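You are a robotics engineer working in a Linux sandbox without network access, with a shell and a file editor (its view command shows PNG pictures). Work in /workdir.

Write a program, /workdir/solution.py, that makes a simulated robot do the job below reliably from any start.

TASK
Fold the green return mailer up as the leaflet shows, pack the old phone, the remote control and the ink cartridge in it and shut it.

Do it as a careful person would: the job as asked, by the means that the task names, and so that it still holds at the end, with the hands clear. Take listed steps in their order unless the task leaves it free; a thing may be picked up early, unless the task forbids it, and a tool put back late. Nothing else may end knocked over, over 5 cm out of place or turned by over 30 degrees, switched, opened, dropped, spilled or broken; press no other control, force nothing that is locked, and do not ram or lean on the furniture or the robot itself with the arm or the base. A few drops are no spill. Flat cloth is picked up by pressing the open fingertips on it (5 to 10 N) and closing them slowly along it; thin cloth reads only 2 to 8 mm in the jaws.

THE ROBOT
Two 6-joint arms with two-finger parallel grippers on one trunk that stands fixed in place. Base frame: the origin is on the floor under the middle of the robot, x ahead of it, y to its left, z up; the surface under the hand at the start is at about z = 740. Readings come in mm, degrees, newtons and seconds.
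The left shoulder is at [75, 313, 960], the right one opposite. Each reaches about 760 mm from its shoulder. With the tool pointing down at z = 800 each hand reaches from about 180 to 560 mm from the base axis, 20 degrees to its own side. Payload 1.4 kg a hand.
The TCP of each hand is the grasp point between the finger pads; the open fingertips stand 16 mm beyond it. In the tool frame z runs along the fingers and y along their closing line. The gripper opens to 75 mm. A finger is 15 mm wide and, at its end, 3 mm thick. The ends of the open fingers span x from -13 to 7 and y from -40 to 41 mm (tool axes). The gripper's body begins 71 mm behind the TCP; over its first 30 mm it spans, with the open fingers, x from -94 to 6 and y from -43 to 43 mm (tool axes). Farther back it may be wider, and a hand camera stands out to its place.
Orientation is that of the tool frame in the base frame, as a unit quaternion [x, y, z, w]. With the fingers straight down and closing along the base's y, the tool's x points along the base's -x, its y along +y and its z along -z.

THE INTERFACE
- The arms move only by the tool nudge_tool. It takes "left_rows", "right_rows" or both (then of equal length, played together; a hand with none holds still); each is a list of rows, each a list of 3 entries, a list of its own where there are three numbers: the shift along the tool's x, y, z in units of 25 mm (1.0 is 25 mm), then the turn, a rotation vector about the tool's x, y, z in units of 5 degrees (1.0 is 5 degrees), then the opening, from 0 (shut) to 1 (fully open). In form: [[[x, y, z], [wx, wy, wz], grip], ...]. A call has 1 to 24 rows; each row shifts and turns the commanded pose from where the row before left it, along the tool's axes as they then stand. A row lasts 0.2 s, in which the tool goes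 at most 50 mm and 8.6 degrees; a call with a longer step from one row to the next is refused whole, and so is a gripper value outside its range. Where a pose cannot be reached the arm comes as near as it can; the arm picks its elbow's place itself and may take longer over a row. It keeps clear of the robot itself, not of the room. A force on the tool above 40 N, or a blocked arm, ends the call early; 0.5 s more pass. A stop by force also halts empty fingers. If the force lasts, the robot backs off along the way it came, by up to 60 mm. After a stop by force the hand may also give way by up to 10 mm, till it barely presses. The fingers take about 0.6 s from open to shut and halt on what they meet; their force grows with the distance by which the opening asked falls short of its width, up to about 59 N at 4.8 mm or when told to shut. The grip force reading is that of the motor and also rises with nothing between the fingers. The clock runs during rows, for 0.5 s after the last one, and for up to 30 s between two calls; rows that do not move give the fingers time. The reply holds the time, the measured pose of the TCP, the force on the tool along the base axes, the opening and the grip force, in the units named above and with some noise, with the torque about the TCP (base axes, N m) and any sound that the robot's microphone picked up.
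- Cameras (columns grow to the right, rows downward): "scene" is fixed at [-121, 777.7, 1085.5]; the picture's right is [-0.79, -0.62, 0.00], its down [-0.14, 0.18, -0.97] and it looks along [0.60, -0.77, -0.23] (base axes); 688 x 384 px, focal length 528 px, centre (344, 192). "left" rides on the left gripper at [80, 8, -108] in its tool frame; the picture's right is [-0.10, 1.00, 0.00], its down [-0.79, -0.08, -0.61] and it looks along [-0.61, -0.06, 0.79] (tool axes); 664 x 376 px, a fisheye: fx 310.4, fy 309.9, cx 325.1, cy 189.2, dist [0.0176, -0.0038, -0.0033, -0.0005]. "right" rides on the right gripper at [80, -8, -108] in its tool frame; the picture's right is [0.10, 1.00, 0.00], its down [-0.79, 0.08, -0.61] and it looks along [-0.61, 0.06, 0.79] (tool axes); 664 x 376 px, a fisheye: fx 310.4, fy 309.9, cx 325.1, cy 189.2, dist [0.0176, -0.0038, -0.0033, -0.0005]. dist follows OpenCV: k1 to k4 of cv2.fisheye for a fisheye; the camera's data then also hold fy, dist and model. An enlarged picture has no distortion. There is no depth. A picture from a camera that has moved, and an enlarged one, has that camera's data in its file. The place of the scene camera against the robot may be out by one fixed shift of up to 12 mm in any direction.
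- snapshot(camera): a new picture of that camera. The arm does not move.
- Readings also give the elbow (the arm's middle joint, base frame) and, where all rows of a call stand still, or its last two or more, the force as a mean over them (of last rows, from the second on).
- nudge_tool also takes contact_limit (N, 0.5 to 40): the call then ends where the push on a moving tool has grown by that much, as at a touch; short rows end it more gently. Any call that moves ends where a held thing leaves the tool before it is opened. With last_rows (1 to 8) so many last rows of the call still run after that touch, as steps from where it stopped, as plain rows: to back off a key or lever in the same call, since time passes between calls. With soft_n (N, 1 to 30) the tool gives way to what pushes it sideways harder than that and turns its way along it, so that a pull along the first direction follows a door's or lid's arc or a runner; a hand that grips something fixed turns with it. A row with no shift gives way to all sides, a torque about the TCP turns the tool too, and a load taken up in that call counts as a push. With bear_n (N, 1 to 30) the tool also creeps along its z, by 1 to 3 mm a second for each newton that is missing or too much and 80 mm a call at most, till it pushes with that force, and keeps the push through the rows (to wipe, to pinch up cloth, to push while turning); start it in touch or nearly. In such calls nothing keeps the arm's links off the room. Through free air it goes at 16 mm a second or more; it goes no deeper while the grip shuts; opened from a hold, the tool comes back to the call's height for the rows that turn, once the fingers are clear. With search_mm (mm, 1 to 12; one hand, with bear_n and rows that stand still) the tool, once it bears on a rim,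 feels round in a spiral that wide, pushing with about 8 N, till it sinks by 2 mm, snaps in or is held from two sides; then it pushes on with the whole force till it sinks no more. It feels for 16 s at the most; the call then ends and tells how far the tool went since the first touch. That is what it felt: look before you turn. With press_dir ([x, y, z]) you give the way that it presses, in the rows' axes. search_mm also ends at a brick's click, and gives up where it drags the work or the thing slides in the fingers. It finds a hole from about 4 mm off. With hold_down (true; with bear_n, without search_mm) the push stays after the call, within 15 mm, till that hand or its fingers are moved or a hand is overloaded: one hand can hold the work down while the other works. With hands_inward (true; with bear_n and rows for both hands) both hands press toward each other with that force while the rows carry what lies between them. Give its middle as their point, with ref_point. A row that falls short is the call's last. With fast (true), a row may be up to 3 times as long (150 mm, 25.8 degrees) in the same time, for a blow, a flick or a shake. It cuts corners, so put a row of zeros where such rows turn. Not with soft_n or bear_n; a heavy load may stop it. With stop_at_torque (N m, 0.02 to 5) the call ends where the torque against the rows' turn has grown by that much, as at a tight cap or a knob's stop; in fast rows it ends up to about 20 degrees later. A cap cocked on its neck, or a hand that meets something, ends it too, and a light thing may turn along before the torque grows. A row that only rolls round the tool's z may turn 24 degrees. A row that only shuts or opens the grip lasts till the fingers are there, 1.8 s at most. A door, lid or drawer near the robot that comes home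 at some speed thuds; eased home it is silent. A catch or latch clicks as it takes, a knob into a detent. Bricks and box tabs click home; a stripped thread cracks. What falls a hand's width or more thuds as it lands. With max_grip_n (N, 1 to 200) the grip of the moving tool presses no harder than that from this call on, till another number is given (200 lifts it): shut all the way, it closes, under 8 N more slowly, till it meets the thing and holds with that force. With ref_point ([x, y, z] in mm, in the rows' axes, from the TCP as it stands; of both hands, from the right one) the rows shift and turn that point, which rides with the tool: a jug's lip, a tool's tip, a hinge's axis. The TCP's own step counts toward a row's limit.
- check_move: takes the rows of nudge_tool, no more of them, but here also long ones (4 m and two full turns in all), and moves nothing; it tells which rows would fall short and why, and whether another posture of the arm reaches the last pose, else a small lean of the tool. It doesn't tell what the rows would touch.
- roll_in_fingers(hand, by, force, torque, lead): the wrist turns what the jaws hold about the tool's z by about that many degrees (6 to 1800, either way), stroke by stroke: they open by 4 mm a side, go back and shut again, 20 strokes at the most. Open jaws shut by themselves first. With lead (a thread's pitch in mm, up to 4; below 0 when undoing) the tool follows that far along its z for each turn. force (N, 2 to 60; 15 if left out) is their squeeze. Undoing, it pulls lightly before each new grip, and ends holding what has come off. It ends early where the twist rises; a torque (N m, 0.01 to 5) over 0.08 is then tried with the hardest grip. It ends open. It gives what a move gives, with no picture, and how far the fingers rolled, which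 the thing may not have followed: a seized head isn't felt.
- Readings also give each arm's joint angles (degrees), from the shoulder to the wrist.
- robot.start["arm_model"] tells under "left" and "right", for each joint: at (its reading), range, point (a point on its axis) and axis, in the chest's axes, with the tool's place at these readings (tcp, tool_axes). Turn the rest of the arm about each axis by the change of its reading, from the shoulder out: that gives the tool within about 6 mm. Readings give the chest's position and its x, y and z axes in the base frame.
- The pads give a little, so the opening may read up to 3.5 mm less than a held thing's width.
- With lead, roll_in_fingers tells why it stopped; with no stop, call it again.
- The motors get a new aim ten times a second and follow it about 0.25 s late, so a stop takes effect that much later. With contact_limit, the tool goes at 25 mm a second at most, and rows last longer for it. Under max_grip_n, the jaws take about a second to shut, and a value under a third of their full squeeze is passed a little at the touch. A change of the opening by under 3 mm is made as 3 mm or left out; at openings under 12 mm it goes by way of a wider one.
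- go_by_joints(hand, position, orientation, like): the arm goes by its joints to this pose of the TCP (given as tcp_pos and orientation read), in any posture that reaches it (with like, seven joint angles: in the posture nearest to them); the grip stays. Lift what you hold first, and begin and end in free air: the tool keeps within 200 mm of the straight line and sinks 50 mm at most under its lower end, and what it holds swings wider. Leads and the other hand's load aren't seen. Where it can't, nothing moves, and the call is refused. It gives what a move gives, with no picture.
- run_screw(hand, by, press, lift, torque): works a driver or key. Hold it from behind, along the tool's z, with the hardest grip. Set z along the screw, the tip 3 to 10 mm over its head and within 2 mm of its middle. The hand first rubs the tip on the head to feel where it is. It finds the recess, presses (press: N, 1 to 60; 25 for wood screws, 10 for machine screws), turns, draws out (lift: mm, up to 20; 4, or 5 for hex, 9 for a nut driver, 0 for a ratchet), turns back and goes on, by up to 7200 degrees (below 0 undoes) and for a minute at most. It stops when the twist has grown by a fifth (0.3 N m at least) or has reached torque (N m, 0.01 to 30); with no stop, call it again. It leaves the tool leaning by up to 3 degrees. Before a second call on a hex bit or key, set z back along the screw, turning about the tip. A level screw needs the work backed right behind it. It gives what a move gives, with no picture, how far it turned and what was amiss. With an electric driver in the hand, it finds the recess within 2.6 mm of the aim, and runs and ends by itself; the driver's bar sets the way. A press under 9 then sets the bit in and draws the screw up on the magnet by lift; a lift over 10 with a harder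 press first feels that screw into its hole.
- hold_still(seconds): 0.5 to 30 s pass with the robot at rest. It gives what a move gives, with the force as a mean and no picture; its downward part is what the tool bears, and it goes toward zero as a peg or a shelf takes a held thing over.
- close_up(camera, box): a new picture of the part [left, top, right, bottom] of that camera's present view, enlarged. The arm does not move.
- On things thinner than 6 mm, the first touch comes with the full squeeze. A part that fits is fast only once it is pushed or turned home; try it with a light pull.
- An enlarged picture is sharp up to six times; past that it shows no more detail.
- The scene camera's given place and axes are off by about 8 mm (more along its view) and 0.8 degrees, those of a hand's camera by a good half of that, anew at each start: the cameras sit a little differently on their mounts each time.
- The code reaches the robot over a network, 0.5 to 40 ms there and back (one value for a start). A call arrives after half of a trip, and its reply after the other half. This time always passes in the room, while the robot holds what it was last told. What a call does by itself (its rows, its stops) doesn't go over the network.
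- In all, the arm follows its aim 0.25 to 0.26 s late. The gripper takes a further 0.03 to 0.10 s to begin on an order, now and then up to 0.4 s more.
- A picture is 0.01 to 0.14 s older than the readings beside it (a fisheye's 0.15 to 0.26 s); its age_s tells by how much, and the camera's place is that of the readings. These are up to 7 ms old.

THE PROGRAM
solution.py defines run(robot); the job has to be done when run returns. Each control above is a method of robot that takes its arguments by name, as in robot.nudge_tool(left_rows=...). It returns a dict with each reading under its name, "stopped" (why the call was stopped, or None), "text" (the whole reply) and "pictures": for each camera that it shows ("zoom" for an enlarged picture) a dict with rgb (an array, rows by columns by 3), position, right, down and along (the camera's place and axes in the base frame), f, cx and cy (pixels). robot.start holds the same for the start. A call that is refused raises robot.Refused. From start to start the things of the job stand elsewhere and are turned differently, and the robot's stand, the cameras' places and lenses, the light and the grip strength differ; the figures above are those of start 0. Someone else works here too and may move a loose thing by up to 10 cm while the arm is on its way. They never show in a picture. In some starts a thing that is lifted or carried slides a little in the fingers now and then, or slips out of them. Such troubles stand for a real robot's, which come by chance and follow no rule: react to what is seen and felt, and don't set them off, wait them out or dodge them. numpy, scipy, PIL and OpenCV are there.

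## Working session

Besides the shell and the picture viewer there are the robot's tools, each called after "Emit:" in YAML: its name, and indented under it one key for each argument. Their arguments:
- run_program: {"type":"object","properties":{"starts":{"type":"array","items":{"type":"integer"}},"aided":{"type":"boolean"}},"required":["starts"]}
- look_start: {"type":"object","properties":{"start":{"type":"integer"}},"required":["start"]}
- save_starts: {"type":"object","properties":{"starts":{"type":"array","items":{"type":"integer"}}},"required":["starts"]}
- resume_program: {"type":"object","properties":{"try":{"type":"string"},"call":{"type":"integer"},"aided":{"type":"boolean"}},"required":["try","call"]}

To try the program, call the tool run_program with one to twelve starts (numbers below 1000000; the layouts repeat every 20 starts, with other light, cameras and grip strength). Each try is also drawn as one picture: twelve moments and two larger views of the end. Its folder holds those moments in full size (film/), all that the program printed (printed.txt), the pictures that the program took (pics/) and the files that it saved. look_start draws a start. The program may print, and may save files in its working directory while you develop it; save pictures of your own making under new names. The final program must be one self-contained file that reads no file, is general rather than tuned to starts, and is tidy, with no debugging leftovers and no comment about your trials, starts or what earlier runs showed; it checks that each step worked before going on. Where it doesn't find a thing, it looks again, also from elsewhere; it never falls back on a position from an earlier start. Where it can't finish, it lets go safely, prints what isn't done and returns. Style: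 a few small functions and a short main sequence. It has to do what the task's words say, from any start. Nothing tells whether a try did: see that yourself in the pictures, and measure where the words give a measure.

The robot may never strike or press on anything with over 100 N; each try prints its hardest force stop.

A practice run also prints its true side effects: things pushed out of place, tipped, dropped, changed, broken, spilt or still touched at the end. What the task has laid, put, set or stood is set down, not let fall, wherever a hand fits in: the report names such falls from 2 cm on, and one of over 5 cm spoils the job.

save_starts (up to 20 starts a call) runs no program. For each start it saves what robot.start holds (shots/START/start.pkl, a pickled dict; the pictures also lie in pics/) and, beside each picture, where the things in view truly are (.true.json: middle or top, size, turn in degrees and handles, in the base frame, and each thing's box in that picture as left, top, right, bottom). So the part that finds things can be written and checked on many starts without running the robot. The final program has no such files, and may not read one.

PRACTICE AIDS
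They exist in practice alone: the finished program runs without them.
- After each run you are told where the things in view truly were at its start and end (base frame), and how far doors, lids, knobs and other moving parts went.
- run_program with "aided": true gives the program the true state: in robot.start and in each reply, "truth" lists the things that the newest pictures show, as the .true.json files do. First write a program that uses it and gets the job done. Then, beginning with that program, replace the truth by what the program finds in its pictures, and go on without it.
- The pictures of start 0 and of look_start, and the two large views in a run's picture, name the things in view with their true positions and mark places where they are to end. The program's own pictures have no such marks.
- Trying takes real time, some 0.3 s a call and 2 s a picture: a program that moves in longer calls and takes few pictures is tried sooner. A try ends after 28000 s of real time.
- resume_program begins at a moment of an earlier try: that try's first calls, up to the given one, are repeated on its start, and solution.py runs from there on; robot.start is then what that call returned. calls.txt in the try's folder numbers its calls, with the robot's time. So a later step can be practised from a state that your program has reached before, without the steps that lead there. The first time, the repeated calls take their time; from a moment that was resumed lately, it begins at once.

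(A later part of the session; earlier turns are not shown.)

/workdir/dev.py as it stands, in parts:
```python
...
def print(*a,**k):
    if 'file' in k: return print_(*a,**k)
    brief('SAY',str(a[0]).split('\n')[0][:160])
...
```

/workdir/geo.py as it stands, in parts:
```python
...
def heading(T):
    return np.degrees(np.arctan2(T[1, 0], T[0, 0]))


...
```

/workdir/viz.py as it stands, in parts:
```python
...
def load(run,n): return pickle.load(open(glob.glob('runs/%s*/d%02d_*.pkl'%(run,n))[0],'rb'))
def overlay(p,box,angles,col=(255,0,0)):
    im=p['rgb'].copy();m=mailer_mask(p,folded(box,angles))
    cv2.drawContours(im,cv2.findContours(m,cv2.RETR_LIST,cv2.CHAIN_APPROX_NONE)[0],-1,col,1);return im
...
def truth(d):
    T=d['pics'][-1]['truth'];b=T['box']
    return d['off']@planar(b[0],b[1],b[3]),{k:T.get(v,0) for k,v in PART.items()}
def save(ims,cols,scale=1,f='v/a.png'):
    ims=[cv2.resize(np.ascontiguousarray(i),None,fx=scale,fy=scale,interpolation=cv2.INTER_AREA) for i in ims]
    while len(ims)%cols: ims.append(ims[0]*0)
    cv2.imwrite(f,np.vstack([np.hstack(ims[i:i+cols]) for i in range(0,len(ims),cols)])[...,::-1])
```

Emit:
run_program:
  starts: [144,154,156,153,159,152,148,164]
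  aided: true

```text
start 144: the program ran to its end; ended at 813 s after 858 calls; force stops 0; side effects: none; picture: runs/101_start144/film.png
truly, at the start (base frame, mm): green return mailer middle [380.0, -180.0, 741.0], turned -65.0 degrees; old phone middle [570.0, -357.0, 748.0], turned -164.0 degrees; green return mailer inside top [384.0, -178.0, 743.0], turned -65.0 degrees; remote control middle [659.0, 109.0, 748.0], turned -158.0 degrees; ink cartridge middle [497.0, 125.0, 748.0], turned -62.0 degrees; green return mailer front wall middle [296.0, -219.0, 741.0], turned to -0.0 degrees (shut 90.0, open 0.0); green return mailer right front ear middle [347.0, -327.0, 741.0], turned to -0.0 degrees (shut 90.0, open 0.0); green return mailer left front ear middle [247.0, -109.0, 741.0], turned to -0.0 degrees (shut 90.0, open 0.0); green return mailer right outer wall middle [437.0, -302.0, 741.0], turned to -0.0 degrees (shut 90.0, open 0.0); green return mailer back wall middle [465.0, -141.0, 741.0], turned to -0.0 degrees (shut 90.0, open 0.0); green return mailer left outer wall middle [324.0, -57.0, 741.0], turned to -0.0 degrees (shut 90.0, open 0.0); green return mailer right wall top middle [454.0, -339.0, 741.0], turned to 0.0 degrees (shut 90.0, open 0.0); green return mailer right back ear middle [514.0, -251.0, 741.0], turned to 0.0 degrees (shut 90.0, open 0.0); green return mailer left wall top middle [307.0, -21.0, 741.0], turned to 0.0 degrees (shut 90.0, open 0.0); green return mailer left back ear middle [413.0, -32.0, 741.0], turned to 0.0 degrees (shut 90.0, open 0.0); green return mailer right inner wall middle [470.0, -374.0, 741.0], turned to 0.0 degrees (shut 90.0, open 0.0)
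truly, at the end (base frame, mm): green return mailer middle [309.0, -54.0, 759.0], turned -91.0 degrees; old phone middle [570.0, -357.0, 748.0], turned -164.0 degrees; green return mailer inside top [313.0, -54.0, 759.0], turned -91.0 degrees; remote control middle [659.0, 109.0, 748.0], turned -158.0 degrees; ink cartridge middle [497.0, 126.0, 748.0], turned -63.0 degrees; green return mailer right inner wall middle [324.0, -245.0, 819.0], turned to 32.1 degrees (shut 90.0, open 0.0); green return mailer left inner wall middle [332.0, 139.0, 814.0], turned to 33.3 degrees (shut 90.0, open 0.0); green return mailer right wall top middle [314.0, -223.0, 789.0], turned to 0.9 degrees (shut 90.0, open 0.0); green return mailer left wall top middle [321.0, 115.0, 785.0], turned to 0.6 degrees (shut 90.0, open 0.0); green return mailer left front ear middle [288.0, 42.0, 807.0], turned to 88.6 degrees (shut 90.0, open 0.0); green return mailer right front ear middle [284.0, -151.0, 807.0], turned to 85.1 degrees (shut 90.0, open 0.0); green return mailer left outer wall middle [316.0, 78.0, 772.0], turned to 20.5 degrees (shut 90.0, open 0.0); green return mailer right outer wall middle [310.0, -186.0, 774.0], turned to 24.2 degrees (shut 90.0, open 0.0); green return mailer right back ear middle [395.0, -152.0, 767.0], turned to 87.5 degrees (shut 90.0, open 0.0); green return mailer left back ear middle [400.0, 64.0, 742.0], turned to 0.1 degrees (shut 90.0, open 0.0); green return mailer front wall middle [261.0, -53.0, 813.0], turned to 81.7 degrees (shut 90.0, open 0.0)
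truly, parts that move: green return mailer front wall turns from 90 (shut) to 0 (open) degrees: -0 at the start, -0 to 138.1 on the way, 81.7 at the end; green return mailer right front ear turns from 90 (shut) to 0 (open) degrees: -0 at the start, -6.1 to 150.4 on the way, 85.1 at the end; green return mailer left front ear turns from 90 (shut) to 0 (open) degrees: -0 at the start, -6.1 to 150.4 on the way, 88.6 at the end; green return mailer right outer wall turns from 90 (shut) to 0 (open) degrees: -0 at the start, -0.1 to 62.2 on the way, 24.2 at the end; green return mailer back wall turns from 90 (shut) to 0 (open) degrees: -0 at the start, -0.1 to 47.4 on the way, 18.9 at the end; green return mailer left outer wall turns from 90 (shut) to 0 (open) degrees: -0 at the start, -0.1 to 60.1 on the way, 20.5 at the end; green return mailer right wall top turns from 90 (shut) to 0 (open) degrees: 0 at the start, -0.6 to 13.6 on the way, 0.9 at the end; green return mailer right back ear turns from 90 (shut) to 0 (open) degrees: 0 at the start, -0.1 to 152.1 on the way, 87.5 at the end

start 154: the program ran to its end; ended at 1378 s after 1450 calls; force stops 0; side effects: none; picture: runs/101_start154/film.png
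truly, at the start (base frame, mm): green return mailer middle [347.0, -88.0, 741.0], turned -109.0 degrees; old phone middle [657.0, -249.0, 748.0], turned -16.0 degrees; green return mailer inside top [351.0, -89.0, 743.0], turned -109.0 degrees; remote control middle [639.0, 39.0, 748.0], turned 158.0 degrees; ink cartridge middle [544.0, 209.0, 748.0], turned 110.0 degrees; green return mailer right back ear middle [394.0, -232.0, 741.0], turned to 0.0 degrees (shut 90.0, open 0.0); green return mailer right outer wall middle [302.0, -215.0, 741.0], turned to -0.0 degrees (shut 90.0, open 0.0); green return mailer right wall top middle [289.0, -253.0, 741.0], turned to 0.0 degrees (shut 90.0, open 0.0); green return mailer left front ear middle [301.0, 56.0, 741.0], turned to -0.0 degrees (shut 90.0, open 0.0); green return mailer right inner wall middle [276.0, -290.0, 741.0], turned to 0.0 degrees (shut 90.0, open 0.0); green return mailer left wall top middle [406.0, 77.0, 741.0], turned to 0.0 degrees (shut 90.0, open 0.0); green return mailer left inner wall middle [419.0, 114.0, 741.0], turned to 0.0 degrees (shut 90.0, open 0.0); green return mailer left outer wall middle [392.0, 40.0, 741.0], turned to -0.0 degrees (shut 90.0, open 0.0); green return mailer right lid wing middle [483.0, -257.0, 741.0], turned to 0.0 degrees (shut 90.0, open 0.0); green return mailer back wall middle [435.0, -119.0, 741.0], turned to -0.0 degrees (shut 90.0, open 0.0); green return mailer right front ear middle [221.0, -170.0, 741.0], turned to -0.0 degrees (shut 90.0, open 0.0)
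truly, at the end (base frame, mm): green return mailer right wall top middle [357.0, -161.0, 815.0], turned to 88.1 degrees (shut 90.0, open 0.0); green return mailer left wall top middle [345.0, 29.0, 815.0], turned to 88.8 degrees (shut 90.0, open 0.0); green return mailer right outer wall middle [357.0, -165.0, 778.0], turned to 89.6 degrees (shut 90.0, open 0.0); green return mailer left outer wall middle [345.0, 32.0, 778.0], turned to 89.6 degrees (shut 90.0, open 0.0); green return mailer right inner wall middle [357.0, -158.0, 779.0], turned to 91.3 degrees (shut 90.0, open 0.0); green return mailer left lid wing middle [348.0, 20.0, 785.0], turned to 91.5 degrees (shut 90.0, open 0.0); green return mailer left inner wall middle [346.0, 25.0, 779.0], turned to 90.6 degrees (shut 90.0, open 0.0); green return mailer lid middle [352.0, -66.0, 812.0], turned to 91.4 degrees (shut 90.0, open 0.0); green return mailer front wall middle [295.0, -70.0, 778.0], turned to 89.3 degrees (shut 90.0, open 0.0); bottle cap middle [578.0, 422.0, 734.0], turned -94.0 degrees
truly, parts that move: green return mailer right back ear turns from 90 (shut) to 0 (open) degrees: 0 at the start, 0 to 150.6 on the way, 89.5 at the end; green return mailer right outer wall turns from 90 (shut) to 0 (open) degrees: -0 at the start, -0.1 to 90.4 on the way, 89.6 at the end; green return mailer right wall top turns from 90 (shut) to 0 (open) degrees: 0 at the start, -0.5 to 90.7 on the way, 88.1 at the end; green return mailer left front ear turns from 90 (shut) to 0 (open) degrees: -0 at the start, -8.7 to 150.6 on the way, 89.5 at the end; green return mailer right inner wall turns from 90 (shut) to 0 (open) degrees: 0 at the start, -0.1 to 136.3 on the way, 91.3 at the end; green return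 mailer left wall top turns from 90 (shut) to 0 (open) degrees: 0 at the start, -0.5 to 91.2 on the way, 88.8 at the end; green return mailer left inner wall turns from 90 (shut) to 0 (open) degrees: 0 at the start, 0 to 135.9 on the way, 90.6 at the end; green return mailer left outer wall turns from 90 (shut) to 0 (open) degrees: -0 at the start, -0.1 to 90.4 on the way, 89.6 at the end

start 156: the simulator could not run this start; take another

start 153: the program ran to its end; ended at 1317 s after 1356 calls; force stops 0; side effects: none; picture: runs/101_start153/film.png
truly, at the start (base frame, mm): green return mailer middle [357.0, -55.0, 741.0], turned -72.0 degrees; old phone middle [597.0, -285.0, 748.0], turned -162.0 degrees; green return mailer inside top [361.0, -54.0, 743.0], turned -72.0 degrees; remote control middle [613.0, 179.0, 748.0], turned 102.0 degrees; ink cartridge middle [744.0, 264.0, 748.0], turned 149.0 degrees; green return mailer front wall middle [269.0, -85.0, 741.0], turned to -0.0 degrees (shut 90.0, open 0.0); green return mailer right front ear middle [308.0, -198.0, 741.0], turned to -0.0 degrees (shut 90.0, open 0.0); green return mailer right outer wall middle [400.0, -183.0, 741.0], turned to -0.0 degrees (shut 90.0, open 0.0); green return mailer right wall top middle [412.0, -221.0, 741.0], turned to 0.0 degrees (shut 90.0, open 0.0); green return mailer back wall middle [446.0, -26.0, 741.0], turned to -0.0 degrees (shut 90.0, open 0.0); green return mailer left front ear middle [232.0, 30.0, 741.0], turned to -0.0 degrees (shut 90.0, open 0.0); green return mailer right back ear middle [482.0, -140.0, 741.0], turned to 0.0 degrees (shut 90.0, open 0.0); green return mailer left outer wall middle [315.0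, 73.0, 741.0], turned to -0.0 degrees (shut 90.0, open 0.0); green return mailer right inner wall middle [425.0, -259.0, 741.0], turned to 0.0 degrees (shut 90.0, open 0.0); green return mailer left back ear middle [406.0, 88.0, 741.0], turned to 0.0 degrees (shut 90.0, open 0.0); green return mailer left wall top middle [302.0, 111.0, 741.0], turned to 0.0 degrees (shut 90.0, open 0.0)
truly, at the end (base frame, mm): green return mailer left wall top middle [359.0, 61.0, 815.0], turned to 87.9 degrees (shut 90.0, open 0.0); green return mailer right wall top middle [368.0, -129.0, 815.0], turned to 87.8 degrees (shut 90.0, open 0.0); green return mailer left outer wall middle [359.0, 64.0, 778.0], turned to 89.6 degrees (shut 90.0, open 0.0); green return mailer right outer wall middle [368.0, -133.0, 778.0], turned to 89.6 degrees (shut 90.0, open 0.0); green return mailer left inner wall middle [360.0, 57.0, 779.0], turned to 91.6 degrees (shut 90.0, open 0.0); green return mailer right inner wall middle [368.0, -126.0, 779.0], turned to 91.6 degrees (shut 90.0, open 0.0); green return mailer lid middle [364.0, -34.0, 812.0], turned to 91.4 degrees (shut 90.0, open 0.0); green return mailer front wall middle [307.0, -37.0, 778.0], turned to 89.3 degrees (shut 90.0, open 0.0)
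truly, parts that move: green return mailer front wall turns from 90 (shut) to 0 (open) degrees: -0 at the start, -0 to 138.9 on the way, 89.3 at the end; green return mailer right front ear turns from 90 (shut) to 0 (open) degrees: -0 at the start, -7.8 to 149.7 on the way, 89.5 at the end; green return mailer right outer wall turns from 90 (shut) to 0 (open) degrees: -0 at the start, -0.1 to 90.4 on the way, 89.6 at the end; green return mailer right wall top turns from 90 (shut) to 0 (open) degrees: 0 at the start, -0.6 to 90.2 on the way, 87.8 at the end; green return mailer back wall turns from 90 (shut) to 0 (open) degrees: -0 at the start, -0.1 to 91.2 on the way, 91 at the end; green return mailer left front ear turns from 90 (shut) to 0 (open) degrees: -0 at the start, -7.8 to 150.1 on the way, 89.5 at the end; green return mailer right back ear turns from 90 (shut) to 0 (open) degrees: 0 at the start, 0 to 155.4 on the way, 89.5 at the end; green return mailer left outer wall turns from 90 (shut) to 0 (open) degrees: -0 at the start, -0.1 to 90.4 on the way, 89.6 at the end

start 159: the program ran to its end; ended at 1338 s after 1401 calls; force stops 0; side effects: none; picture: runs/101_start159/film.png
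truly, at the start (base frame, mm): green return mailer middle [309.0, 106.0, 741.0], turned -114.0 degrees; old phone middle [610.0, -220.0, 748.0], turned 175.0 degrees; green return mailer inside top [312.0, 105.0, 743.0], turned -114.0 degrees; remote control middle [559.0, 303.0, 748.0], turned -148.0 degrees; ink cartridge middle [720.0, 293.0, 748.0], turned 167.0 degrees; green return mailer right outer wall middle [253.0, -17.0, 741.0], turned to -0.0 degrees (shut 90.0, open 0.0); green return mailer right wall top middle [237.0, -53.0, 741.0], turned to 0.0 degrees (shut 90.0, open 0.0); green return mailer right inner wall middle [221.0, -89.0, 741.0], turned to 0.0 degrees (shut 90.0, open 0.0); green return mailer right back ear middle [343.0, -41.0, 741.0], turned to 0.0 degrees (shut 90.0, open 0.0); green return mailer left front ear middle [274.0, 254.0, 741.0], turned to -0.0 degrees (shut 90.0, open 0.0); green return mailer right front ear middle [176.0, 34.0, 741.0], turned to -0.0 degrees (shut 90.0, open 0.0); green return mailer left outer wall middle [364.0, 230.0, 741.0], turned to -0.0 degrees (shut 90.0, open 0.0); green return mailer left wall top middle [380.0, 266.0, 741.0], turned to 0.0 degrees (shut 90.0, open 0.0); green return mailer left inner wall middle [396.0, 302.0, 741.0], turned to 0.0 degrees (shut 90.0, open 0.0); green return mailer right lid wing middle [430.0, -73.0, 741.0], turned to 0.0 degrees (shut 90.0, open 0.0); green return mailer front wall middle [224.0, 145.0, 741.0], turned to -0.0 degrees (shut 90.0, open 0.0)
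truly, at the end (base frame, mm): green return mailer left wall top middle [348.0, 59.0, 815.0], turned to 87.7 degrees (shut 90.0, open 0.0); green return mailer right wall top middle [362.0, -131.0, 815.0], turned to 89.1 degrees (shut 90.0, open 0.0); green return mailer left outer wall middle [348.0, 62.0, 778.0], turned to 89.6 degrees (shut 90.0, open 0.0); green return mailer left inner wall middle [349.0, 55.0, 779.0], turned to 91.7 degrees (shut 90.0, open 0.0); green return mailer right outer wall middle [363.0, -134.0, 778.0], turned to 89.6 degrees (shut 90.0, open 0.0); green return mailer right lid wing middle [364.0, -121.0, 785.0], turned to 92.7 degrees (shut 90.0, open 0.0); green return mailer right inner wall middle [362.0, -127.0, 779.0], turned to 90.4 degrees (shut 90.0, open 0.0); green return mailer lid middle [356.0, -36.0, 812.0], turned to 91.4 degrees (shut 90.0, open 0.0); green return mailer front wall middle [299.0, -40.0, 778.0], turned to 89.3 degrees (shut 90.0, open 0.0)
truly, parts that move: green return mailer right outer wall turns from 90 (shut) to 0 (open) degrees: -0 at the start, -0.3 to 90.4 on the way, 89.6 at the end; green return mailer right wall top turns from 90 (shut) to 0 (open) degrees: 0 at the start, -0.5 to 90.9 on the way, 89.1 at the end; green return mailer right inner wall turns from 90 (shut) to 0 (open) degrees: 0 at the start, 0 to 139.3 on the way, 90.4 at the end; green return mailer right back ear turns from 90 (shut) to 0 (open) degrees: 0 at the start, 0 to 155 on the way, 89.5 at the end; green return mailer left front ear turns from 90 (shut) to 0 (open) degrees: -0 at the start, -7.7 to 150.7 on the way, 89.5 at the end; green return mailer right front ear turns from 90 (shut) to 0 (open) degrees: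 -0 at the start, -7.7 to 150.8 on the way, 89.5 at the end; green return mailer left outer wall turns from 90 (shut) to 0 (open) degrees: -0 at the start, -0.2 to 90.4 on the way, 89.6 at the end; green return mailer left wall top turns from 90 (shut) to 0 (open) degrees: 0 at the start, -0.5 to 91.1 on the way, 87.7 at the end

start 152: the program ran to its end; ended at 191 s after 271 calls; force stops 0; side effects: none; picture: runs/101_start152/film.png
truly, at the start (base frame, mm): green return mailer middle [249.0, 7.0, 741.0], turned -91.0 degrees; old phone middle [491.0, -282.0, 748.0], turned 36.0 degrees; green return mailer inside top [253.0, 7.0, 743.0], turned -91.0 degrees; remote control middle [571.0, 182.0, 748.0], turned -111.0 degrees; ink cartridge middle [495.0, 278.0, 748.0], turned 58.0 degrees; green return mailer right outer wall middle [246.0, -128.0, 741.0], turned to -0.0 degrees (shut 90.0, open 0.0); green return mailer right wall top middle [245.0, -167.0, 741.0], turned to 0.0 degrees (shut 90.0, open 0.0); green return mailer right back ear middle [338.0, -114.0, 741.0], turned to 0.0 degrees (shut 90.0, open 0.0); green return mailer right front ear middle [155.0, -111.0, 741.0], turned to -0.0 degrees (shut 90.0, open 0.0); green return mailer back wall middle [342.0, 6.0, 741.0], turned to -0.0 degrees (shut 90.0, open 0.0); green return mailer right inner wall middle [245.0, -207.0, 741.0], turned to 0.0 degrees (shut 90.0, open 0.0); green return mailer front wall middle [156.0, 9.0, 741.0], turned to -0.0 degrees (shut 90.0, open 0.0); green return mailer left inner wall middle [252.0, 221.0, 741.0], turned to 0.0 degrees (shut 90.0, open 0.0); green return mailer left wall top middle [252.0, 182.0, 741.0], turned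 to 0.0 degrees (shut 90.0, open 0.0); green return mailer right lid wing middle [430.0, -110.0, 741.0], turned to 0.0 degrees (shut 90.0, open 0.0); green return mailer lid middle [433.0, 4.0, 741.0], turned to -0.0 degrees (shut 90.0, open 0.0)
truly, at the end (base frame, mm): green return mailer middle [333.0, -17.0, 742.0], turned -114.0 degrees; old phone middle [485.0, -291.0, 748.0], turned 47.0 degrees; green return mailer inside top [337.0, -18.0, 743.0], turned -114.0 degrees; remote control middle [571.0, 182.0, 748.0], turned -111.0 degrees; ink cartridge middle [495.0, 278.0, 748.0], turned 58.0 degrees; green return mailer right inner wall middle [245.0, -211.0, 742.0], turned to -0.0 degrees (shut 90.0, open 0.0); green return mailer left front ear middle [299.0, 131.0, 742.0], turned to 0.0 degrees (shut 90.0, open 0.0); green return mailer right wall top middle [261.0, -176.0, 742.0], turned to 0.4 degrees (shut 90.0, open 0.0); green return mailer left inner wall middle [422.0, 178.0, 742.0], turned to -0.0 degrees (shut 90.0, open 0.0); green return mailer right back ear middle [367.0, -164.0, 742.0], turned to 0.1 degrees (shut 90.0, open 0.0); green return mailer left wall top middle [405.0, 143.0, 742.0], turned to 0.3 degrees (shut 90.0, open 0.0); green return mailer right outer wall middle [277.0, -139.0, 741.0], turned to -0.0 degrees (shut 90.0, open 0.0); green return mailer left outer wall middle [389.0, 106.0, 741.0], turned to -0.0 degrees (shut 90.0, open 0.0); green return mailer right lid wing middle [454.0, -196.0, 742.0], turned to 0.2 degrees (shut 90.0, open 0.0); green return mailer right front ear middle [200.0, -88.0, 742.0], turned to 0.0 degrees (shut 90.0, open 0.0); green return mailer front wall middle [249.0, 22.0, 742.0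], turned to 0.0 degrees (shut 90.0, open 0.0)
truly, parts that move: green return mailer right outer wall turns from 90 (shut) to 0 (open) degrees: -0 at the start, -0 to -0 on the way, -0 at the end; green return mailer right wall top turns from 90 (shut) to 0 (open) degrees: 0 at the start, 0 to 0.4 on the way, 0.4 at the end; green return mailer right back ear turns from 90 (shut) to 0 (open) degrees: 0 at the start, 0 to 0.1 on the way, 0.1 at the end; green return mailer right front ear turns from 90 (shut) to 0 (open) degrees: -0 at the start, -0 to -0 on the way, 0 at the end; green return mailer back wall turns from 90 (shut) to 0 (open) degrees: -0 at the start, -0 to -0 on the way, 0 at the end; green return mailer right inner wall turns from 90 (shut) to 0 (open) degrees: 0 at the start, 0 to 0 on the way, -0 at the end; green return mailer front wall turns from 90 (shut) to 0 (open) degrees: -0 at the start, -0 to -0 on the way, 0 at the end; green return mailer left inner wall turns from 90 (shut) to 0 (open) degrees: 0 at the start, 0 to 0 on the way, -0 at the end

start 148: the program ran to its end; ended at 1358 s after 1405 calls; force stops 0; side effects: none; picture: runs/101_start148/film.png
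truly, at the start (base frame, mm): green return mailer middle [300.0, -52.0, 741.0], turned -96.0 degrees; old phone middle [430.0, -414.0, 748.0], turned -105.0 degrees; green return mailer inside top [304.0, -53.0, 743.0], turned -96.0 degrees; remote control middle [564.0, 163.0, 748.0], turned -142.0 degrees; ink cartridge middle [450.0, 211.0, 748.0], turned -149.0 degrees; green return mailer right outer wall middle [286.0, -187.0, 741.0], turned to -0.0 degrees (shut 90.0, open 0.0); green return mailer right wall top middle [281.0, -226.0, 741.0], turned to 0.0 degrees (shut 90.0, open 0.0); green return mailer right back ear middle [378.0, -182.0, 741.0], turned to 0.0 degrees (shut 90.0, open 0.0); green return mailer right front ear middle [196.0, -162.0, 741.0], turned to -0.0 degrees (shut 90.0, open 0.0); green return mailer right inner wall middle [277.0, -265.0, 741.0], turned to 0.0 degrees (shut 90.0, open 0.0); bottle cap middle [528.0, 547.0, 734.0], turned -4.0 degrees; bottle cap middle [528.0, 422.0, 734.0], turned -94.0 degrees; green return mailer back wall middle [393.0, -62.0, 741.0], turned to -0.0 degrees (shut 90.0, open 0.0); green return mailer front wall middle [208.0, -43.0, 741.0], turned to -0.0 degrees (shut 90.0, open 0.0); green return mailer right lid wing middle [471.0, -185.0, 741.0], turned to 0.0 degrees (shut 90.0, open 0.0); microfibre cloth middle [654.0, 539.0, 951.0], its own corners [[488.0, 709.0, 951.0], [486.0, 385.0, 952.0], [809.0, 377.0, 951.0], [811.0, 700.0, 953.0]], 100% lying open
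truly, at the end (base frame, mm): green return mailer left wall top middle [360.0, 17.0, 815.0], turned to 88.7 degrees (shut 90.0, open 0.0); green return mailer right wall top middle [368.0, -173.0, 815.0], turned to 88.7 degrees (shut 90.0, open 0.0); green return mailer left outer wall middle [360.0, 21.0, 778.0], turned to 89.6 degrees (shut 90.0, open 0.0); green return mailer left lid wing middle [363.0, 8.0, 785.0], turned to 92.3 degrees (shut 90.0, open 0.0); green return mailer right outer wall middle [368.0, -176.0, 778.0], turned to 89.6 degrees (shut 90.0, open 0.0); green return mailer left inner wall middle [360.0, 13.0, 779.0], turned to 90.7 degrees (shut 90.0, open 0.0); green return mailer right inner wall middle [368.0, -169.0, 779.0], turned to 90.7 degrees (shut 90.0, open 0.0); green return mailer lid middle [364.0, -78.0, 812.0], turned to 91.4 degrees (shut 90.0, open 0.0); green return mailer front wall middle [307.0, -80.0, 778.0], turned to 89.3 degrees (shut 90.0, open 0.0); green return mailer back wall middle [420.0, -76.0, 778.0], turned to 91.0 degrees (shut 90.0, open 0.0); bottle cap middle [528.0, 422.0, 734.0], turned -94.0 degrees
truly, parts that move: green return mailer right outer wall turns from 90 (shut) to 0 (open) degrees: -0 at the start, -0.2 to 90.4 on the way, 89.6 at the end; green return mailer right wall top turns from 90 (shut) to 0 (open) degrees: 0 at the start, -0.5 to 92.1 on the way, 88.7 at the end; green return mailer right back ear turns from 90 (shut) to 0 (open) degrees: 0 at the start, 0 to 153.4 on the way, 89.5 at the end; green return mailer right front ear turns from 90 (shut) to 0 (open) degrees: -0 at the start, -5.1 to 150.4 on the way, 89.5 at the end; green return mailer right inner wall turns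 from 90 (shut) to 0 (open) degrees: 0 at the start, -0.1 to 134.6 on the way, 90.7 at the end; green return mailer back wall turns from 90 (shut) to 0 (open) degrees: -0 at the start, -0.1 to 91.1 on the way, 91 at the end; green return mailer front wall turns from 90 (shut) to 0 (open) degrees: -0 at the start, -0 to 137.5 on the way, 89.3 at the end; green return mailer right lid wing turns from 90 (shut) to 0 (open) degrees: 0 at the start, 0 to 150.5 on the way, 89.8 at the end

start 164: the program ran to its end; ended at 1354 s after 1390 calls; force stops 0; side effects: none; picture: runs/101_start164/film.png
truly, at the start (base frame, mm): green return mailer middle [380.0, -180.0, 741.0], turned -65.0 degrees; old phone middle [570.0, -357.0, 748.0], turned -164.0 degrees; green return mailer inside top [384.0, -178.0, 743.0], turned -65.0 degrees; remote control middle [659.0, 109.0, 748.0], turned -158.0 degrees; ink cartridge middle [497.0, 125.0, 748.0], turned -62.0 degrees; green return mailer front wall middle [296.0, -219.0, 741.0], turned to -0.0 degrees (shut 90.0, open 0.0); green return mailer right front ear middle [347.0, -327.0, 741.0], turned to -0.0 degrees (shut 90.0, open 0.0); green return mailer right outer wall middle [437.0, -302.0, 741.0], turned to -0.0 degrees (shut 90.0, open 0.0); green return mailer left front ear middle [247.0, -109.0, 741.0], turned to -0.0 degrees (shut 90.0, open 0.0); green return mailer right wall top middle [454.0, -339.0, 741.0], turned to 0.0 degrees (shut 90.0, open 0.0); green return mailer back wall middle [465.0, -141.0, 741.0], turned to -0.0 degrees (shut 90.0, open 0.0); green return mailer left outer wall middle [324.0, -57.0, 741.0], turned to -0.0 degrees (shut 90.0, open 0.0); green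 return mailer right back ear middle [514.0, -251.0, 741.0], turned to 0.0 degrees (shut 90.0, open 0.0); green return mailer right inner wall middle [470.0, -374.0, 741.0], turned to 0.0 degrees (shut 90.0, open 0.0); green return mailer left wall top middle [307.0, -21.0, 741.0], turned to 0.0 degrees (shut 90.0, open 0.0); green return mailer left back ear middle [413.0, -32.0, 741.0], turned to 0.0 degrees (shut 90.0, open 0.0)
truly, at the end (base frame, mm): green return mailer left wall top middle [360.0, 35.0, 815.0], turned to 88.7 degrees (shut 90.0, open 0.0); green return mailer right wall top middle [371.0, -156.0, 815.0], turned to 89.1 degrees (shut 90.0, open 0.0); green return mailer left outer wall middle [360.0, 38.0, 778.0], turned to 89.6 degrees (shut 90.0, open 0.0); green return mailer right outer wall middle [371.0, -159.0, 778.0], turned to 89.6 degrees (shut 90.0, open 0.0); green return mailer left inner wall middle [360.0, 31.0, 779.0], turned to 90.8 degrees (shut 90.0, open 0.0); green return mailer right inner wall middle [371.0, -152.0, 779.0], turned to 90.3 degrees (shut 90.0, open 0.0); green return mailer lid middle [366.0, -60.0, 812.0], turned to 91.4 degrees (shut 90.0, open 0.0); green return mailer front wall middle [309.0, -64.0, 778.0], turned to 89.3 degrees (shut 90.0, open 0.0); bottle cap middle [578.0, 422.0, 734.0], turned -94.0 degrees
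truly, parts that move: green return mailer front wall turns from 90 (shut) to 0 (open) degrees: -0 at the start, -0 to 138.1 on the way, 89.3 at the end; green return mailer right front ear turns from 90 (shut) to 0 (open) degrees: -0 at the start, -6.1 to 150.8 on the way, 89.5 at the end; green return mailer right outer wall turns from 90 (shut) to 0 (open) degrees: -0 at the start, -0.1 to 90.4 on the way, 89.6 at the end; green return mailer left front ear turns from 90 (shut) to 0 (open) degrees: -0 at the start, -6.1 to 150.5 on the way, 89.5 at the end; green return mailer right wall top turns from 90 (shut) to 0 (open) degrees: 0 at the start, -0.4 to 91.4 on the way, 89.1 at the end; green return mailer back wall turns from 90 (shut) to 0 (open) degrees: -0 at the start, -0.1 to 91.1 on the way, 91 at the end; green return mailer left outer wall turns from 90 (shut) to 0 (open) degrees: -0 at the start, -0.1 to 90.4 on the way, 89.6 at the end; green return mailer right back ear turns from 90 (shut) to 0 (open) degrees: 0 at the start, 0 to 151.9 on the way, 89.5 at the end
```

```bash
cd /workdir; ./last.sh 8 400 | grep -a "^==\|END\|FAILED\|SAY\|Error\|^!" | sed "s/[':,{}]//g" | cut -c1-190; cat last.sh L.sh; grep -a "^##" runs/101_start152/log.txt | cut -c1-200;  grep -a "^##" runs/101_start144/log.txt | cut -c1-200
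```

```text
== 100_start133
END lt 89 li 91 lo 90 lbe 90 F 89 lfe 90 rfe 90 ro 90 rt 90 B 89 lw 0 ri 90 rbe 90 Lid 0 rw -1 Tuck 0
== 101_start144
SAY folding the left back ear the flap did not come up
SAY folding the left back ear the flap did not come up
SAY folding the right back ear the flap did not come up
SAY building the right side the fingers found no card
SAY building the right side the fingers found no card
SAY building the right side the fingers found no card
SAY building the right side the fingers found no card
FAILED building the right side [(build_tray 1246) (attempt 795) (check 24)]
== 101_start148
SAY folding the left back ear the flap did not come up
! latch<roll_and_latch ["left hand out of reach approached as far as the arm can row 1 (row 1 the arm cant take"]
SAY rolling the left side a move was cut short ["row 1 (row 1 the arm cant take that pose from this posture; short by 0.0 mm and 3.0 degrees)"]
END ro 90 rt 89 rbe 90 rfe 90 ri 91 B 91 F 89 rw 90 Lid 91 li 91 lt 89 lo 90 lfe 90 lbe 90 lw 92 Tuck 88
== 101_start152
SAY folding the front wall the left hand cannot reach [425. 246. 928.]
SAY folding the front wall the left hand cannot reach [425. 247. 928.]
SAY folding the front wall the left hand cannot reach [425. 247. 928.]
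SAY folding the front wall the left hand cannot reach [425. 247. 928.]
FAILED folding the front wall [(crease_flaps 1118) (attempt 795) (check 24)]
== 101_start153
END F 89 rfe 90 ro 90 rt 88 B 91 lfe 90 rbe 90 lo 90 ri 92 lbe 90 lt 88 li 92 lw 92 rw 93 Lid 91 Tuck 88
== 101_start154
END rbe 90 ro 90 rt 88 lfe 90 ri 91 lt 89 li 91 lo 90 rw 93 B 91 rfe 90 F 89 lbe 90 Lid 91 lw 92 Tuck 88
== 101_start159
SAY packing the remote control the thing slipped out
END ro 90 rt 89 ri 90 rbe 90 lfe 90 rfe 90 lo 90 lt 88 li 92 rw 93 F 89 lbe 90 B 91 lw 93 Lid 91 Tuck 88
== 101_start164
SAY packing the ink cartridge the thing slipped out
END F 89 rfe 90 ro 90 lfe 90 rt 89 B 91 lo 90 rbe 90 ri 90 lt 89 lbe 90 li 91 lw 94 Lid 91 rw 92 Tuck 88
#!/bin/bash
# brief logs of the newest N tries
for d in $(ls -d /workdir/runs/* | tail -${1:-1}); do echo "== $(basename $d)"; grep '^##' $d/log.txt | cut -c4-${2:-170}; done
#!/bin/bash
awk -v a=$2 -v b=$3 '$1+0>=a && $1+0<=b && $1!="##"' /workdir/runs/$1*/log.txt | grep -v '^[0-9]* hold<\(settle\|mark\|tour\)' | grep "${5:-.}" | cut -c1-${4:-130}
## survey n8 [250 8 0] off [1.2 1.2 0.5] max 3.2 rms 0.77 tips 0.7
## plan [332. -64.] [336. -16.] -24 edge 336
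## 58 place_blank<lay_out [322 -54 0] e0.2,-0.4,-0.0 q0.98 
## 81 place_blank<lay_out [331 -62 0] e1.1,-0.5,-0.5 q0.98 
## 106 place_blank<lay_out [332 -22 -18] e1.0,-0.5,0.5 q0.98 
## 127 place_blank<lay_out [336 -14 -24] e1.6,0.5,-0.5 q0.98 
## survey n15 [334 -14 -24] off [1.4 3.4 0.4] max 4.4 rms 1.26 tips 2.3
## SAY folding the front wall: the left hand cannot reach [425. 246. 928.]
## 187 crease_flaps [334 -13 -24] e-0.5,1.0,-0.0 q0.98 F=1/0
## SAY folding the front wall: the left hand cannot reach [425. 247. 928.]
## 188 crease_flaps [334 -13 -24] e-0.5,1.0,-0.0 q0.98 F=2/0
## SAY folding the front wall: the left hand cannot reach [425. 247. 928.]
## 189 crease_flaps [334 -13 -24] e-0.5,1.0,-0.0 q0.98 F=2/0
## SAY folding the front wall: the left hand cannot reach [425. 247. 928.]
## 190 crease_flaps [334 -13 -24] e-0.5,1.0,-0.0 q0.98 F=0/0
## FAILED folding the front wall [('crease_flaps', 1118), ('attempt', 795), ('check', 24)]
## survey n8 [383 -177 25] off [2.6 2.6 0.3] max 2.6 rms 0.96 tips 0.6
## plan [344. -48.] [336. -24.] -24 edge 288
## 62 place_blank<lay_out [346 -62 3] e-1.6,1.1,0.7 q0.98 
## 83 place_blank<lay_out [344 -49 0] e-1.5,0.6,-0.3 q0.98 
## survey n16 [342 -49 0] off [-1.2  2.5 -0.1] max 4.2 rms 1.36 tips 1.4
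## 233 crease_flaps [342 -51 1] e-0.5,0.5,0.5 q0.98 F=82/82
## SAY folding the left back ear: the flap did not come up
## 270 crease_flaps [343 -49 1] e0.0,1.5,0.5 q0.98 lbe=1/0
## SAY folding the left back ear: the flap did not come up
## 303 crease_flaps [341 -61 2] e-2.0,-12.5,1.5 q0.89 lbe=108/0
## SAY folding the right back ear: the flap did not come up
## 342 crease_flaps [342 -52 1] e-0.5,1.0,0.5 q0.98 rbe=-0/0 lbe=114/0
## 404 crease_flaps [342 -51 1] e0.0,-0.0,0.5 q0.98 rbe=89/87 lbe=116/0
## 458 crease_flaps [339 -51 2] e-1.0,0.5,-0.0 q0.98 lbe=118/0
## 509 crease_flaps [338 -50 1] e0.5,1.0,0.5 q0.98 lbe=116/1
## 573 crease_flaps [338 -54 2] e0.5,3.0,-0.0 q0.97 lo=26/24 li=30/34 lbe=117/0
## 647 crease_flaps [336 -47 1] e-0.5,2.0,0.5 q0.96 ro=26/26 ri=32/33 lo=32/24 li=38/34 lbe=117/1
## SAY building the right side: the fingers found no card
## 687 build_tray [324 -49 0] e-2.3,1.8,0.5 q0.95 B=-17/18 ro=24/24 lo=31/22 li=38/34 lbe=117/0 F=86/82
## SAY building the right side: the fingers found no card
## 728 build_tray [318 -50 0] e-3.2,0.7,0.5 q0.96 B=-18/19 ro=24/24 lo=31/22 li=38/34 lbe=117/-0 F=88/82
## SAY building the right side: the fingers found no card
## 767 build_tray [312 -51 -1] e-3.3,-0.6,1.0 q0.96 B=-16/19 ro=26/24 ri=28/32 lo=28/21 li=44/33 lbe=116/-0 F=88/82
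## SAY building the right side: the fingers found no card
## 810 build_tray [305 -50 -1] e-3.1,1.8,-0.0 q0.96 B=-18/19 ro=24/24 lo=28/20 li=46/33 lbe=116/0
## FAILED building the right side [('build_tray', 1246), ('attempt', 795), ('check', 24)]
```

```bash
cd /workdir && cat card.py; ./L.sh 101_start144 233 404 150 | grep -v "park\|settle"; ls runs/101_start144 | head -30; cat viz.py
```

```text
from eye import *
# ------------------------------------------------------ tracking the mailer

SIDE_PANELS = {
    "outer": ("base", 98.2, [(-57.5, 98.2), (-57.5, 171.4), (57.5, 171.4), (57.5, 98.2)]),
    "top": ("outer", 171.4, [(-54, 171.4), (-53.2, 178), (53.2, 178), (54, 171.4)]),
    "inner": ("top", 178, [(-53.2, 178), (-50.6, 249.3), (50.6, 249.3), (53.2, 178)]),
    "front ear": ("front", 95, [(-127.4, 95), (-125.4, 122.8), (-111.4, 147), (-62, 147), (-60.1, 95)]),
    "back ear": ("back", 95, [(127.4, 95), (125.4, 122.8), (111.4, 147), (62, 147), (60.1, 95)]),
    "wing": ("lid", 87, [(132.5, 87), (137.5, 105), (152.7, 127.4), (179, 150.7), (209.5, 150.7), (233.2, 87)])}
MIDDLE_PANELS = {
    "base": (None, 0, [(-56.5, 98.2), (56.5, 98.2)]),
    "front": ("base", -56.5, [(-119, 0), (-124.5, 9.5), (-129.7, 11), (-129.7, 95.3), (-56.5, 95.3)]),
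    "back": ("base", 56.5, [(56.5, 95.3), (129.6, 95.3)]),
    "lid": ("back", 129.6, [(129.6, 87.4), (239, 87.4)]),
    "tuck": ("lid", 239, [(239, 82.4), (285.5, 82.4), (299.8, 76.4), (305.7, 62.4)])}


def ring(corners, z=0.0):
    """Points along a polygon, so close together that a fisheye does not bend what lies between them."""
    corners = np.c_[corners, np.full(len(corners), z)]
    return np.vstack([np.linspace(a, b, 1 + int(np.linalg.norm(b - a) / 25), endpoint=False)
                      for a, b in zip(corners, np.roll(corners, -1, 0, ))])


def all_panels():
    """Each panel's parent, a point on its crease, the crease's direction and its outline in the flat blank."""
    panels = {part: (parent, np.array([u, 0, CARD / 2]), -Y if u >= 0 else Y, ring(mirrored(half)))
              for part, (parent, u, half) in MIDDLE_PANELS.items()}
    for name, s in SIDE.items():
        for part, (parent, v, corners) in SIDE_PANELS.items():
            panels[name + " " + part] = (parent if parent in MIDDLE_PANELS else name + " " + parent,
                                         np.array([0, s * v, CARD / 2]), s * X, ring(np.array(corners) * (1, s)))
    return panels


PANELS = all_panels()
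STOPS = {"outer": 91, "back": 92, "lid": 93}


def folded(box, angles):
    """The pose of each panel; a back wall's angle below 0 means that it lies flat and the base has rocked up."""
    back = angles.get("back", 0)
    poses, angles = {None: box @ hinge((56.5, 0, 0), Y, max(-back, 0))}, dict(angles, back=abs(back))
    for part, (parent, point, axis, _) in PANELS.items():
        poses[part] = poses[parent] @ hinge(point, axis, angles[part]) if angles.get(part) else poses[parent]
    return poses


def silhouette(picture, polygons):
    """The pixels that polygons in the base frame cover."""
    pixels = project(picture, apply(picture["into"], np.vstack(polygons)))
    pixels = np.round(np.clip(pixels, -2000, 2000) * 16).astype(np.int32)
    mask = np.zeros(picture["rgb"].shape[:2], np.uint8)
    for part in np.split(pixels, np.cumsum([len(p) for p in polygons])[:-1]):
        cv2.fillPoly(mask, [part], 1, shift=4)
    return mask


def mailer_mask(picture, poses):
    """The pixels of the faces that the panels turn to the camera."""
    eye = inv(picture["into"])[:3, 3]
    return silhouette(picture, [apply(poses[part], outline + CARD * Z * ((eye - poses[part][:3, 3]) @ poses[part][:3, 2] > 0))
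                                for part, (_, _, _, outline) in PANELS.items()])


def total(weights, mask):
    return cv2.mean(weights, mask)[0] * cv2.countNonZero(mask)


def climb(score, x, strides):
    """Better the score by steps along each number and along the way gone so far, with ever shorter strides."""
    x, best = np.array(x, float), score(x)
    for stride in strides:
        for _ in range(8):
            start = x
            for step in [*np.diag(stride * np.ones(len(x))), None]:
                for way in (x - start,) if step is None else (step, -step):
                    while (value := score(x + way)) > best:
                        x, best = x + way, value
            if x is start:
                break
    return x


def fit_mailer(pictures, box, angles, worked=(), anywhere=False):
    """The pose and the angles at which the mailer best covers what is green, and how well it does so."""
    parts = list(angles)
    first = np.array([box[0, 3], box[1, 3], heading(box)] + [angles[part] for part in parts])
    doubt = np.array([part in worked for part in parts], float)
    stops = np.array([STOPS.get(part.split()[-1], 125) for part in parts])
    weights = []
    for picture in pictures:
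        green, wood, light = cv2.split(colours(picture))
        foreign = np.maximum(wood, 0.4 * (light > 0.55)) * (1 if picture["clear"] is None else picture["clear"])
        weights.append(green - (1 - green) * foreign.astype(np.float32))

    def masks(x):
        poses = folded(planar(*x[:3]), dict(zip(parts, x[3:])))
        return [mailer_mask(picture, poses) for picture in pictures]

    def score(x):
        off = (x - first)[3:] ** 2
        cost = 0.5 * off / (1 + doubt * off / 300) + 100 * np.maximum(x[3:] - stops, 0)
        return sum(map(total, weights, masks(x))) - cost.sum()

    x = first
    if anywhere:
        shifts = np.arange(-160, 161, 40)
        x = max((x + np.r_[a, b, c, np.zeros(len(parts))] for a in shifts for b in shifts for c in (-25, 0, 25)), key=score)
        x = np.r_[climb(lambda y: score(np.r_[y, first[3:]]), x[:3], (16, 6)), first[3:]]
    free = np.eye(len(x))[[3 + parts.index(part) for part in worked]]
    for stride in (3, 1.5):
        tried = itertools.product(*[range(-48 * (part == "back"), 110, 6 * len(worked)) for part in worked])
        x = max([x] + [x + (angle - free @ x) @ free for angle in tried if worked], key=score)
        x = climb(score, x, (stride, stride / 3))
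    good = sum(total(np.maximum(w, 0), mask) for w, mask in zip(weights, masks(x)))
    bad = sum(total(np.maximum(-w, 0), mask) for w, mask in zip(weights, masks(x)))
    return planar(*x[:3]), dict(zip(parts, x[3:])), good / (good + bad + 1000)
236 mark<track L[-17 251 219] o[0 -1 -1] w75.0 R[-27 -249 218] o[2 -1 -2] w74.8 
239 approach<prise L[76 132 67] o[-11 7 -7] w56.0 
240 prise<start L[83 128 8] o[-5 3 -1] w56.0 
248 prise<start L[87 126 4] o[-1 0 1] w55.9 
249 prise<start L[86 127 2] o[-1 1 -1] w55.7 f[-1 0 18] 
252 squeeze<prise L[86 126 2] o[-1 1 -1] w46.5 f[-2 2 19] box=[344 -52 742 1 0]
253 prise<start L[86 126 2] o[-2 2 -1] w46.3 f[-4 2 18] 
259 squeeze<prise L[86 129 2] o[-1 4 -1] w40.9 f[-1 3 18] 
260 prise<start L[86 123 5] o[-2 2 -1] w27.4 f[-3 2 17] 
264 prise<start L[87 115 11] o[-1 3 0] w26.7 f[-4 4 17] 
264 let_go<back_off L[89 118 16] o[2 2 4] w27.3 R[-27 -249 218] o[1 -1 -2] w74.8 
266 let_go<back_off L[89 133 30] o[2 17 18] w74.5 R[-27 -249 218] o[1 -1 -2] w74.8 
268 let_go<back_off L[67 91 82] o[2 -3 -1] w75.0 
270 look<_looked L[-17 251 219] o[0 0 -1] w75.0 R[-27 -249 218] o[1 -1 -2] w74.8 
271 mark<track L[-18 249 219] o[0 0 -1] w75.0 R[-28 -251 218] o[1 -1 -2] w74.8 
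274 approach<prise L[82 130 70] o[-5 4 -4] w57.1 
276 prise<start L[84 128 8] o[-4 2 -1] w57.1 
284 prise<start L[85 128 4] o[-2 3 1] w57.1 
285 prise<start L[85 130 2] o[-3 4 -1] w57.1 f[-3 -1 19] 
287 squeeze<prise L[85 129 2] o[-3 3 -1] w46.2 f[-2 0 21] box=[344 -50 742 1 0]
288 prise<start L[83 127 2] o[-4 3 -1] w46.1 f[-3 4 18] 
294 squeeze<prise L[84 130 3] o[-4 5 0] w41.0 f[0 2 19] 
296 prise<start L[84 125 5] o[-3 4 0] w33.6 f[-2 1 16] 
299 prise<start L[85 116 12] o[-3 2 -1] w28.6 f[-5 5 17] 
300 let_go<back_off L[86 119 16] o[1 2 5] w29.1 R[-28 -250 218] o[1 -1 -2] w74.8 
302 let_go<back_off L[86 133 30] o[1 16 17] w74.6 R[-28 -250 218] o[1 -1 -2] w74.8 
303 let_go<back_off L[66 91 82] o[3 -3 -1] w75.0 
306 mark<track L[-10 263 219] o[0 0 -1] w75.0 R[-30 -238 218] o[1 0 -2] w74.8 
309 approach<prise R[80 -127 69] o[-8 -2 -4] w56.7 
311 prise<start R[83 -125 8] o[-4 0 -1] w56.7 
319 prise<start R[85 -128 3] o[-3 -2 1] w56.6 
320 prise<start R[84 -128 2] o[-4 -3 0] w56.6 f[0 1 19] 
322 squeeze<prise R[84 -128 2] o[-4 -3 -1] w44.9 f[-2 -1 20] box=[344 -57 742 1 0]
323 prise<start R[83 -127 2] o[-4 -3 -1] w44.0 f[-3 -3 19] 
329 squeeze<prise R[84 -123 2] o[-4 0 -1] w36.0 f[-1 -2 18] 
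331 prise<start R[84 -120 4] o[-4 -1 -1] w28.3 f[-4 -2 17] 
334 prise<start R[85 -113 12] o[-3 -1 1] w27.6 f[-4 -4 18] 
335 let_go<back_off L[-11 264 218] o[-1 1 -1] w75.0 R[87 -116 15] o[2 -2 3] w28.1 
336 let_go<back_off L[-11 264 218] o[-1 1 -1] w75.0 R[87 -131 29] o[2 -16 16] w74.3 
338 let_go<back_off R[70 -89 81] o[1 2 -2] w74.9 
344 mark<track L[-18 255 218] o[-1 1 -2] w75.0 R[-29 -258 218] o[-1 0 -2] w74.9 
347 approach<prise R[78 -127 70] o[-10 -2 -3] w55.9 
349 prise<start R[84 -125 7] o[-4 0 -2] w55.9 
356 prise<start R[85 -126 3] o[-2 -1 1] w55.9 
358 prise<start R[84 -127 2] o[-4 -2 -1] w55.9 f[-2 -1 19] 
360 squeeze<prise R[84 -128 2] o[-4 -3 -1] w44.9 f[0 1 20] 
361 prise<start R[83 -127 2] o[-4 -3 -1] w44.9 f[-3 -2 18] 
367 squeeze<prise R[84 -128 2] o[-4 -4 -1] w42.8 f[-3 -3 18] 
368 prise<start R[84 -127 5] o[-3 -5 0] w42.8 f[-4 -5 18] rbe=6
371 prise<start R[85 -119 19] o[-3 -1 4] w42.7 f[-3 -3 20] rbe=34
372 prise<start R[87 -120 23] o[-1 -2 5] w42.3 
374 prise<start L[-18 256 218] o[-1 1 -2] w75.0 R[87 -126 29] o[-1 -6 11] w74.9 rbe=12
375 prise<start R[86 -124 44] o[-2 -7 -3] w75.0 box=[343 -55 742 1 0]
379 approach<press L[0 51 40] o[-5 1 -4] w23.9 
380 set_down<press L[-1 51 9] o[-6 1 -1] w0.0 
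383 set_down<press L[4 50 6] o[-1 0 3] w0.1 
384 set_down<press L[5 50 5] o[0 0 2] w0.0 
385 set_down<press L[5 53 2] o[0 3 -1] w0.0 f[0 -2 18] 
387 carry<overfold R[83 -115 9] o[-4 0 0] w75.0 
388 carry<overfold R[85 -105 10] o[-3 3 1] w75.0 
390 carry<overfold R[87 -66 47] o[-1 8 -1] w75.0 rbe=77
393 overfold<back_ear R[87 -25 29] o[-1 0 -1] w75.0 rbe=151
394 overfold<back_ear L[5 53 2] o[0 3 -1] w0.0 f[-1 -1 20] R[87 -25 29] o[-1 0 -1] w75.0 
399 lift<overfold R[89 -26 90] o[1 -1 -2] w75.0 rbe=88
400 lift<back_ear L[8 49 64] o[3 -1 0] w0.0 
calls.txt
ck_s1_34.7.pkl
ck_s4_149.4.pkl
ck_t10_460.3.pkl
ck_t11_511.6.pkl
ck_t12_575.9.pkl
ck_t13_649.9.pkl
ck_t14_689.0.pkl
ck_t15_730.1.pkl
ck_t16_769.9.pkl
ck_t17_812.5.pkl
ck_t2_64.4.pkl
ck_t3_85.5.pkl
ck_t5_235.6.pkl
ck_t6_271.2.pkl
ck_t7_306.1.pkl
ck_t8_343.9.pkl
ck_t9_407.3.pkl
d01_survey.pkl
d02_track.pkl
d03_track.pkl
d04_survey.pkl
d05_track.pkl
d06_track.pkl
d07_track.pkl
d08_track.pkl
d09_track.pkl
d10_track.pkl
d11_track.pkl
d12_track.pkl
from table import *
import pickle,glob
def load(run,n): return pickle.load(open(glob.glob('runs/%s*/d%02d_*.pkl'%(run,n))[0],'rb'))
def overlay(p,box,angles,col=(255,0,0)):
    im=p['rgb'].copy();m=mailer_mask(p,folded(box,angles))
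    cv2.drawContours(im,cv2.findContours(m,cv2.RETR_LIST,cv2.CHAIN_APPROX_NONE)[0],-1,col,1);return im
PART={'front':'F','back':'B','lid':'Lid','tuck':'Tuck'}
for h in HANDS:
    for p_,k in(('front ear','fe'),('back ear','be'),('outer','o'),('top','t'),('inner','i'),('wing','w')): PART[h+' '+p_]=h[0]+k
def truth(d):
    T=d['pics'][-1]['truth'];b=T['box']
    return d['off']@planar(b[0],b[1],b[3]),{k:T.get(v,0) for k,v in PART.items()}
def save(ims,cols,scale=1,f='v/a.png'):
    ims=[cv2.resize(np.ascontiguousarray(i),None,fx=scale,fy=scale,interpolation=cv2.INTER_AREA) for i in ims]
    while len(ims)%cols: ims.append(ims[0]*0)
    cv2.imwrite(f,np.vstack([np.hstack(ims[i:i+cols]) for i in range(0,len(ims),cols)])[...,::-1])
```

```bash
cd /workdir && cat > t18.py <<'E'
from viz import *
d=load('101_start144',7)
tb,ta=truth(d)
print(len(d['pics']),d['before'][1],d['angle'],d['worked'])
ims=[]
for p in d['pics'][-2:]:
    ims+= [overlay(p,d['box'],d['angle']),overlay(p,tb,ta,(0,0,255))]
save(ims,2,0.8)
print(d['before'][0][:2,3],heading(d['before'][0]),d['box'][:2,3],tb[:2,3])
E
python3 t18.py
```

```text
2 {'left back ear': np.float64(1.0), 'front': np.float64(82.0)} {'left back ear': np.float64(108.0), 'front': np.float64(81.5)} ['left back ear']
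[342.81212388 -48.96141296] 1.3596032017453192 [340.81212388 -60.96141296] [342.81457126 -48.46386635]
```

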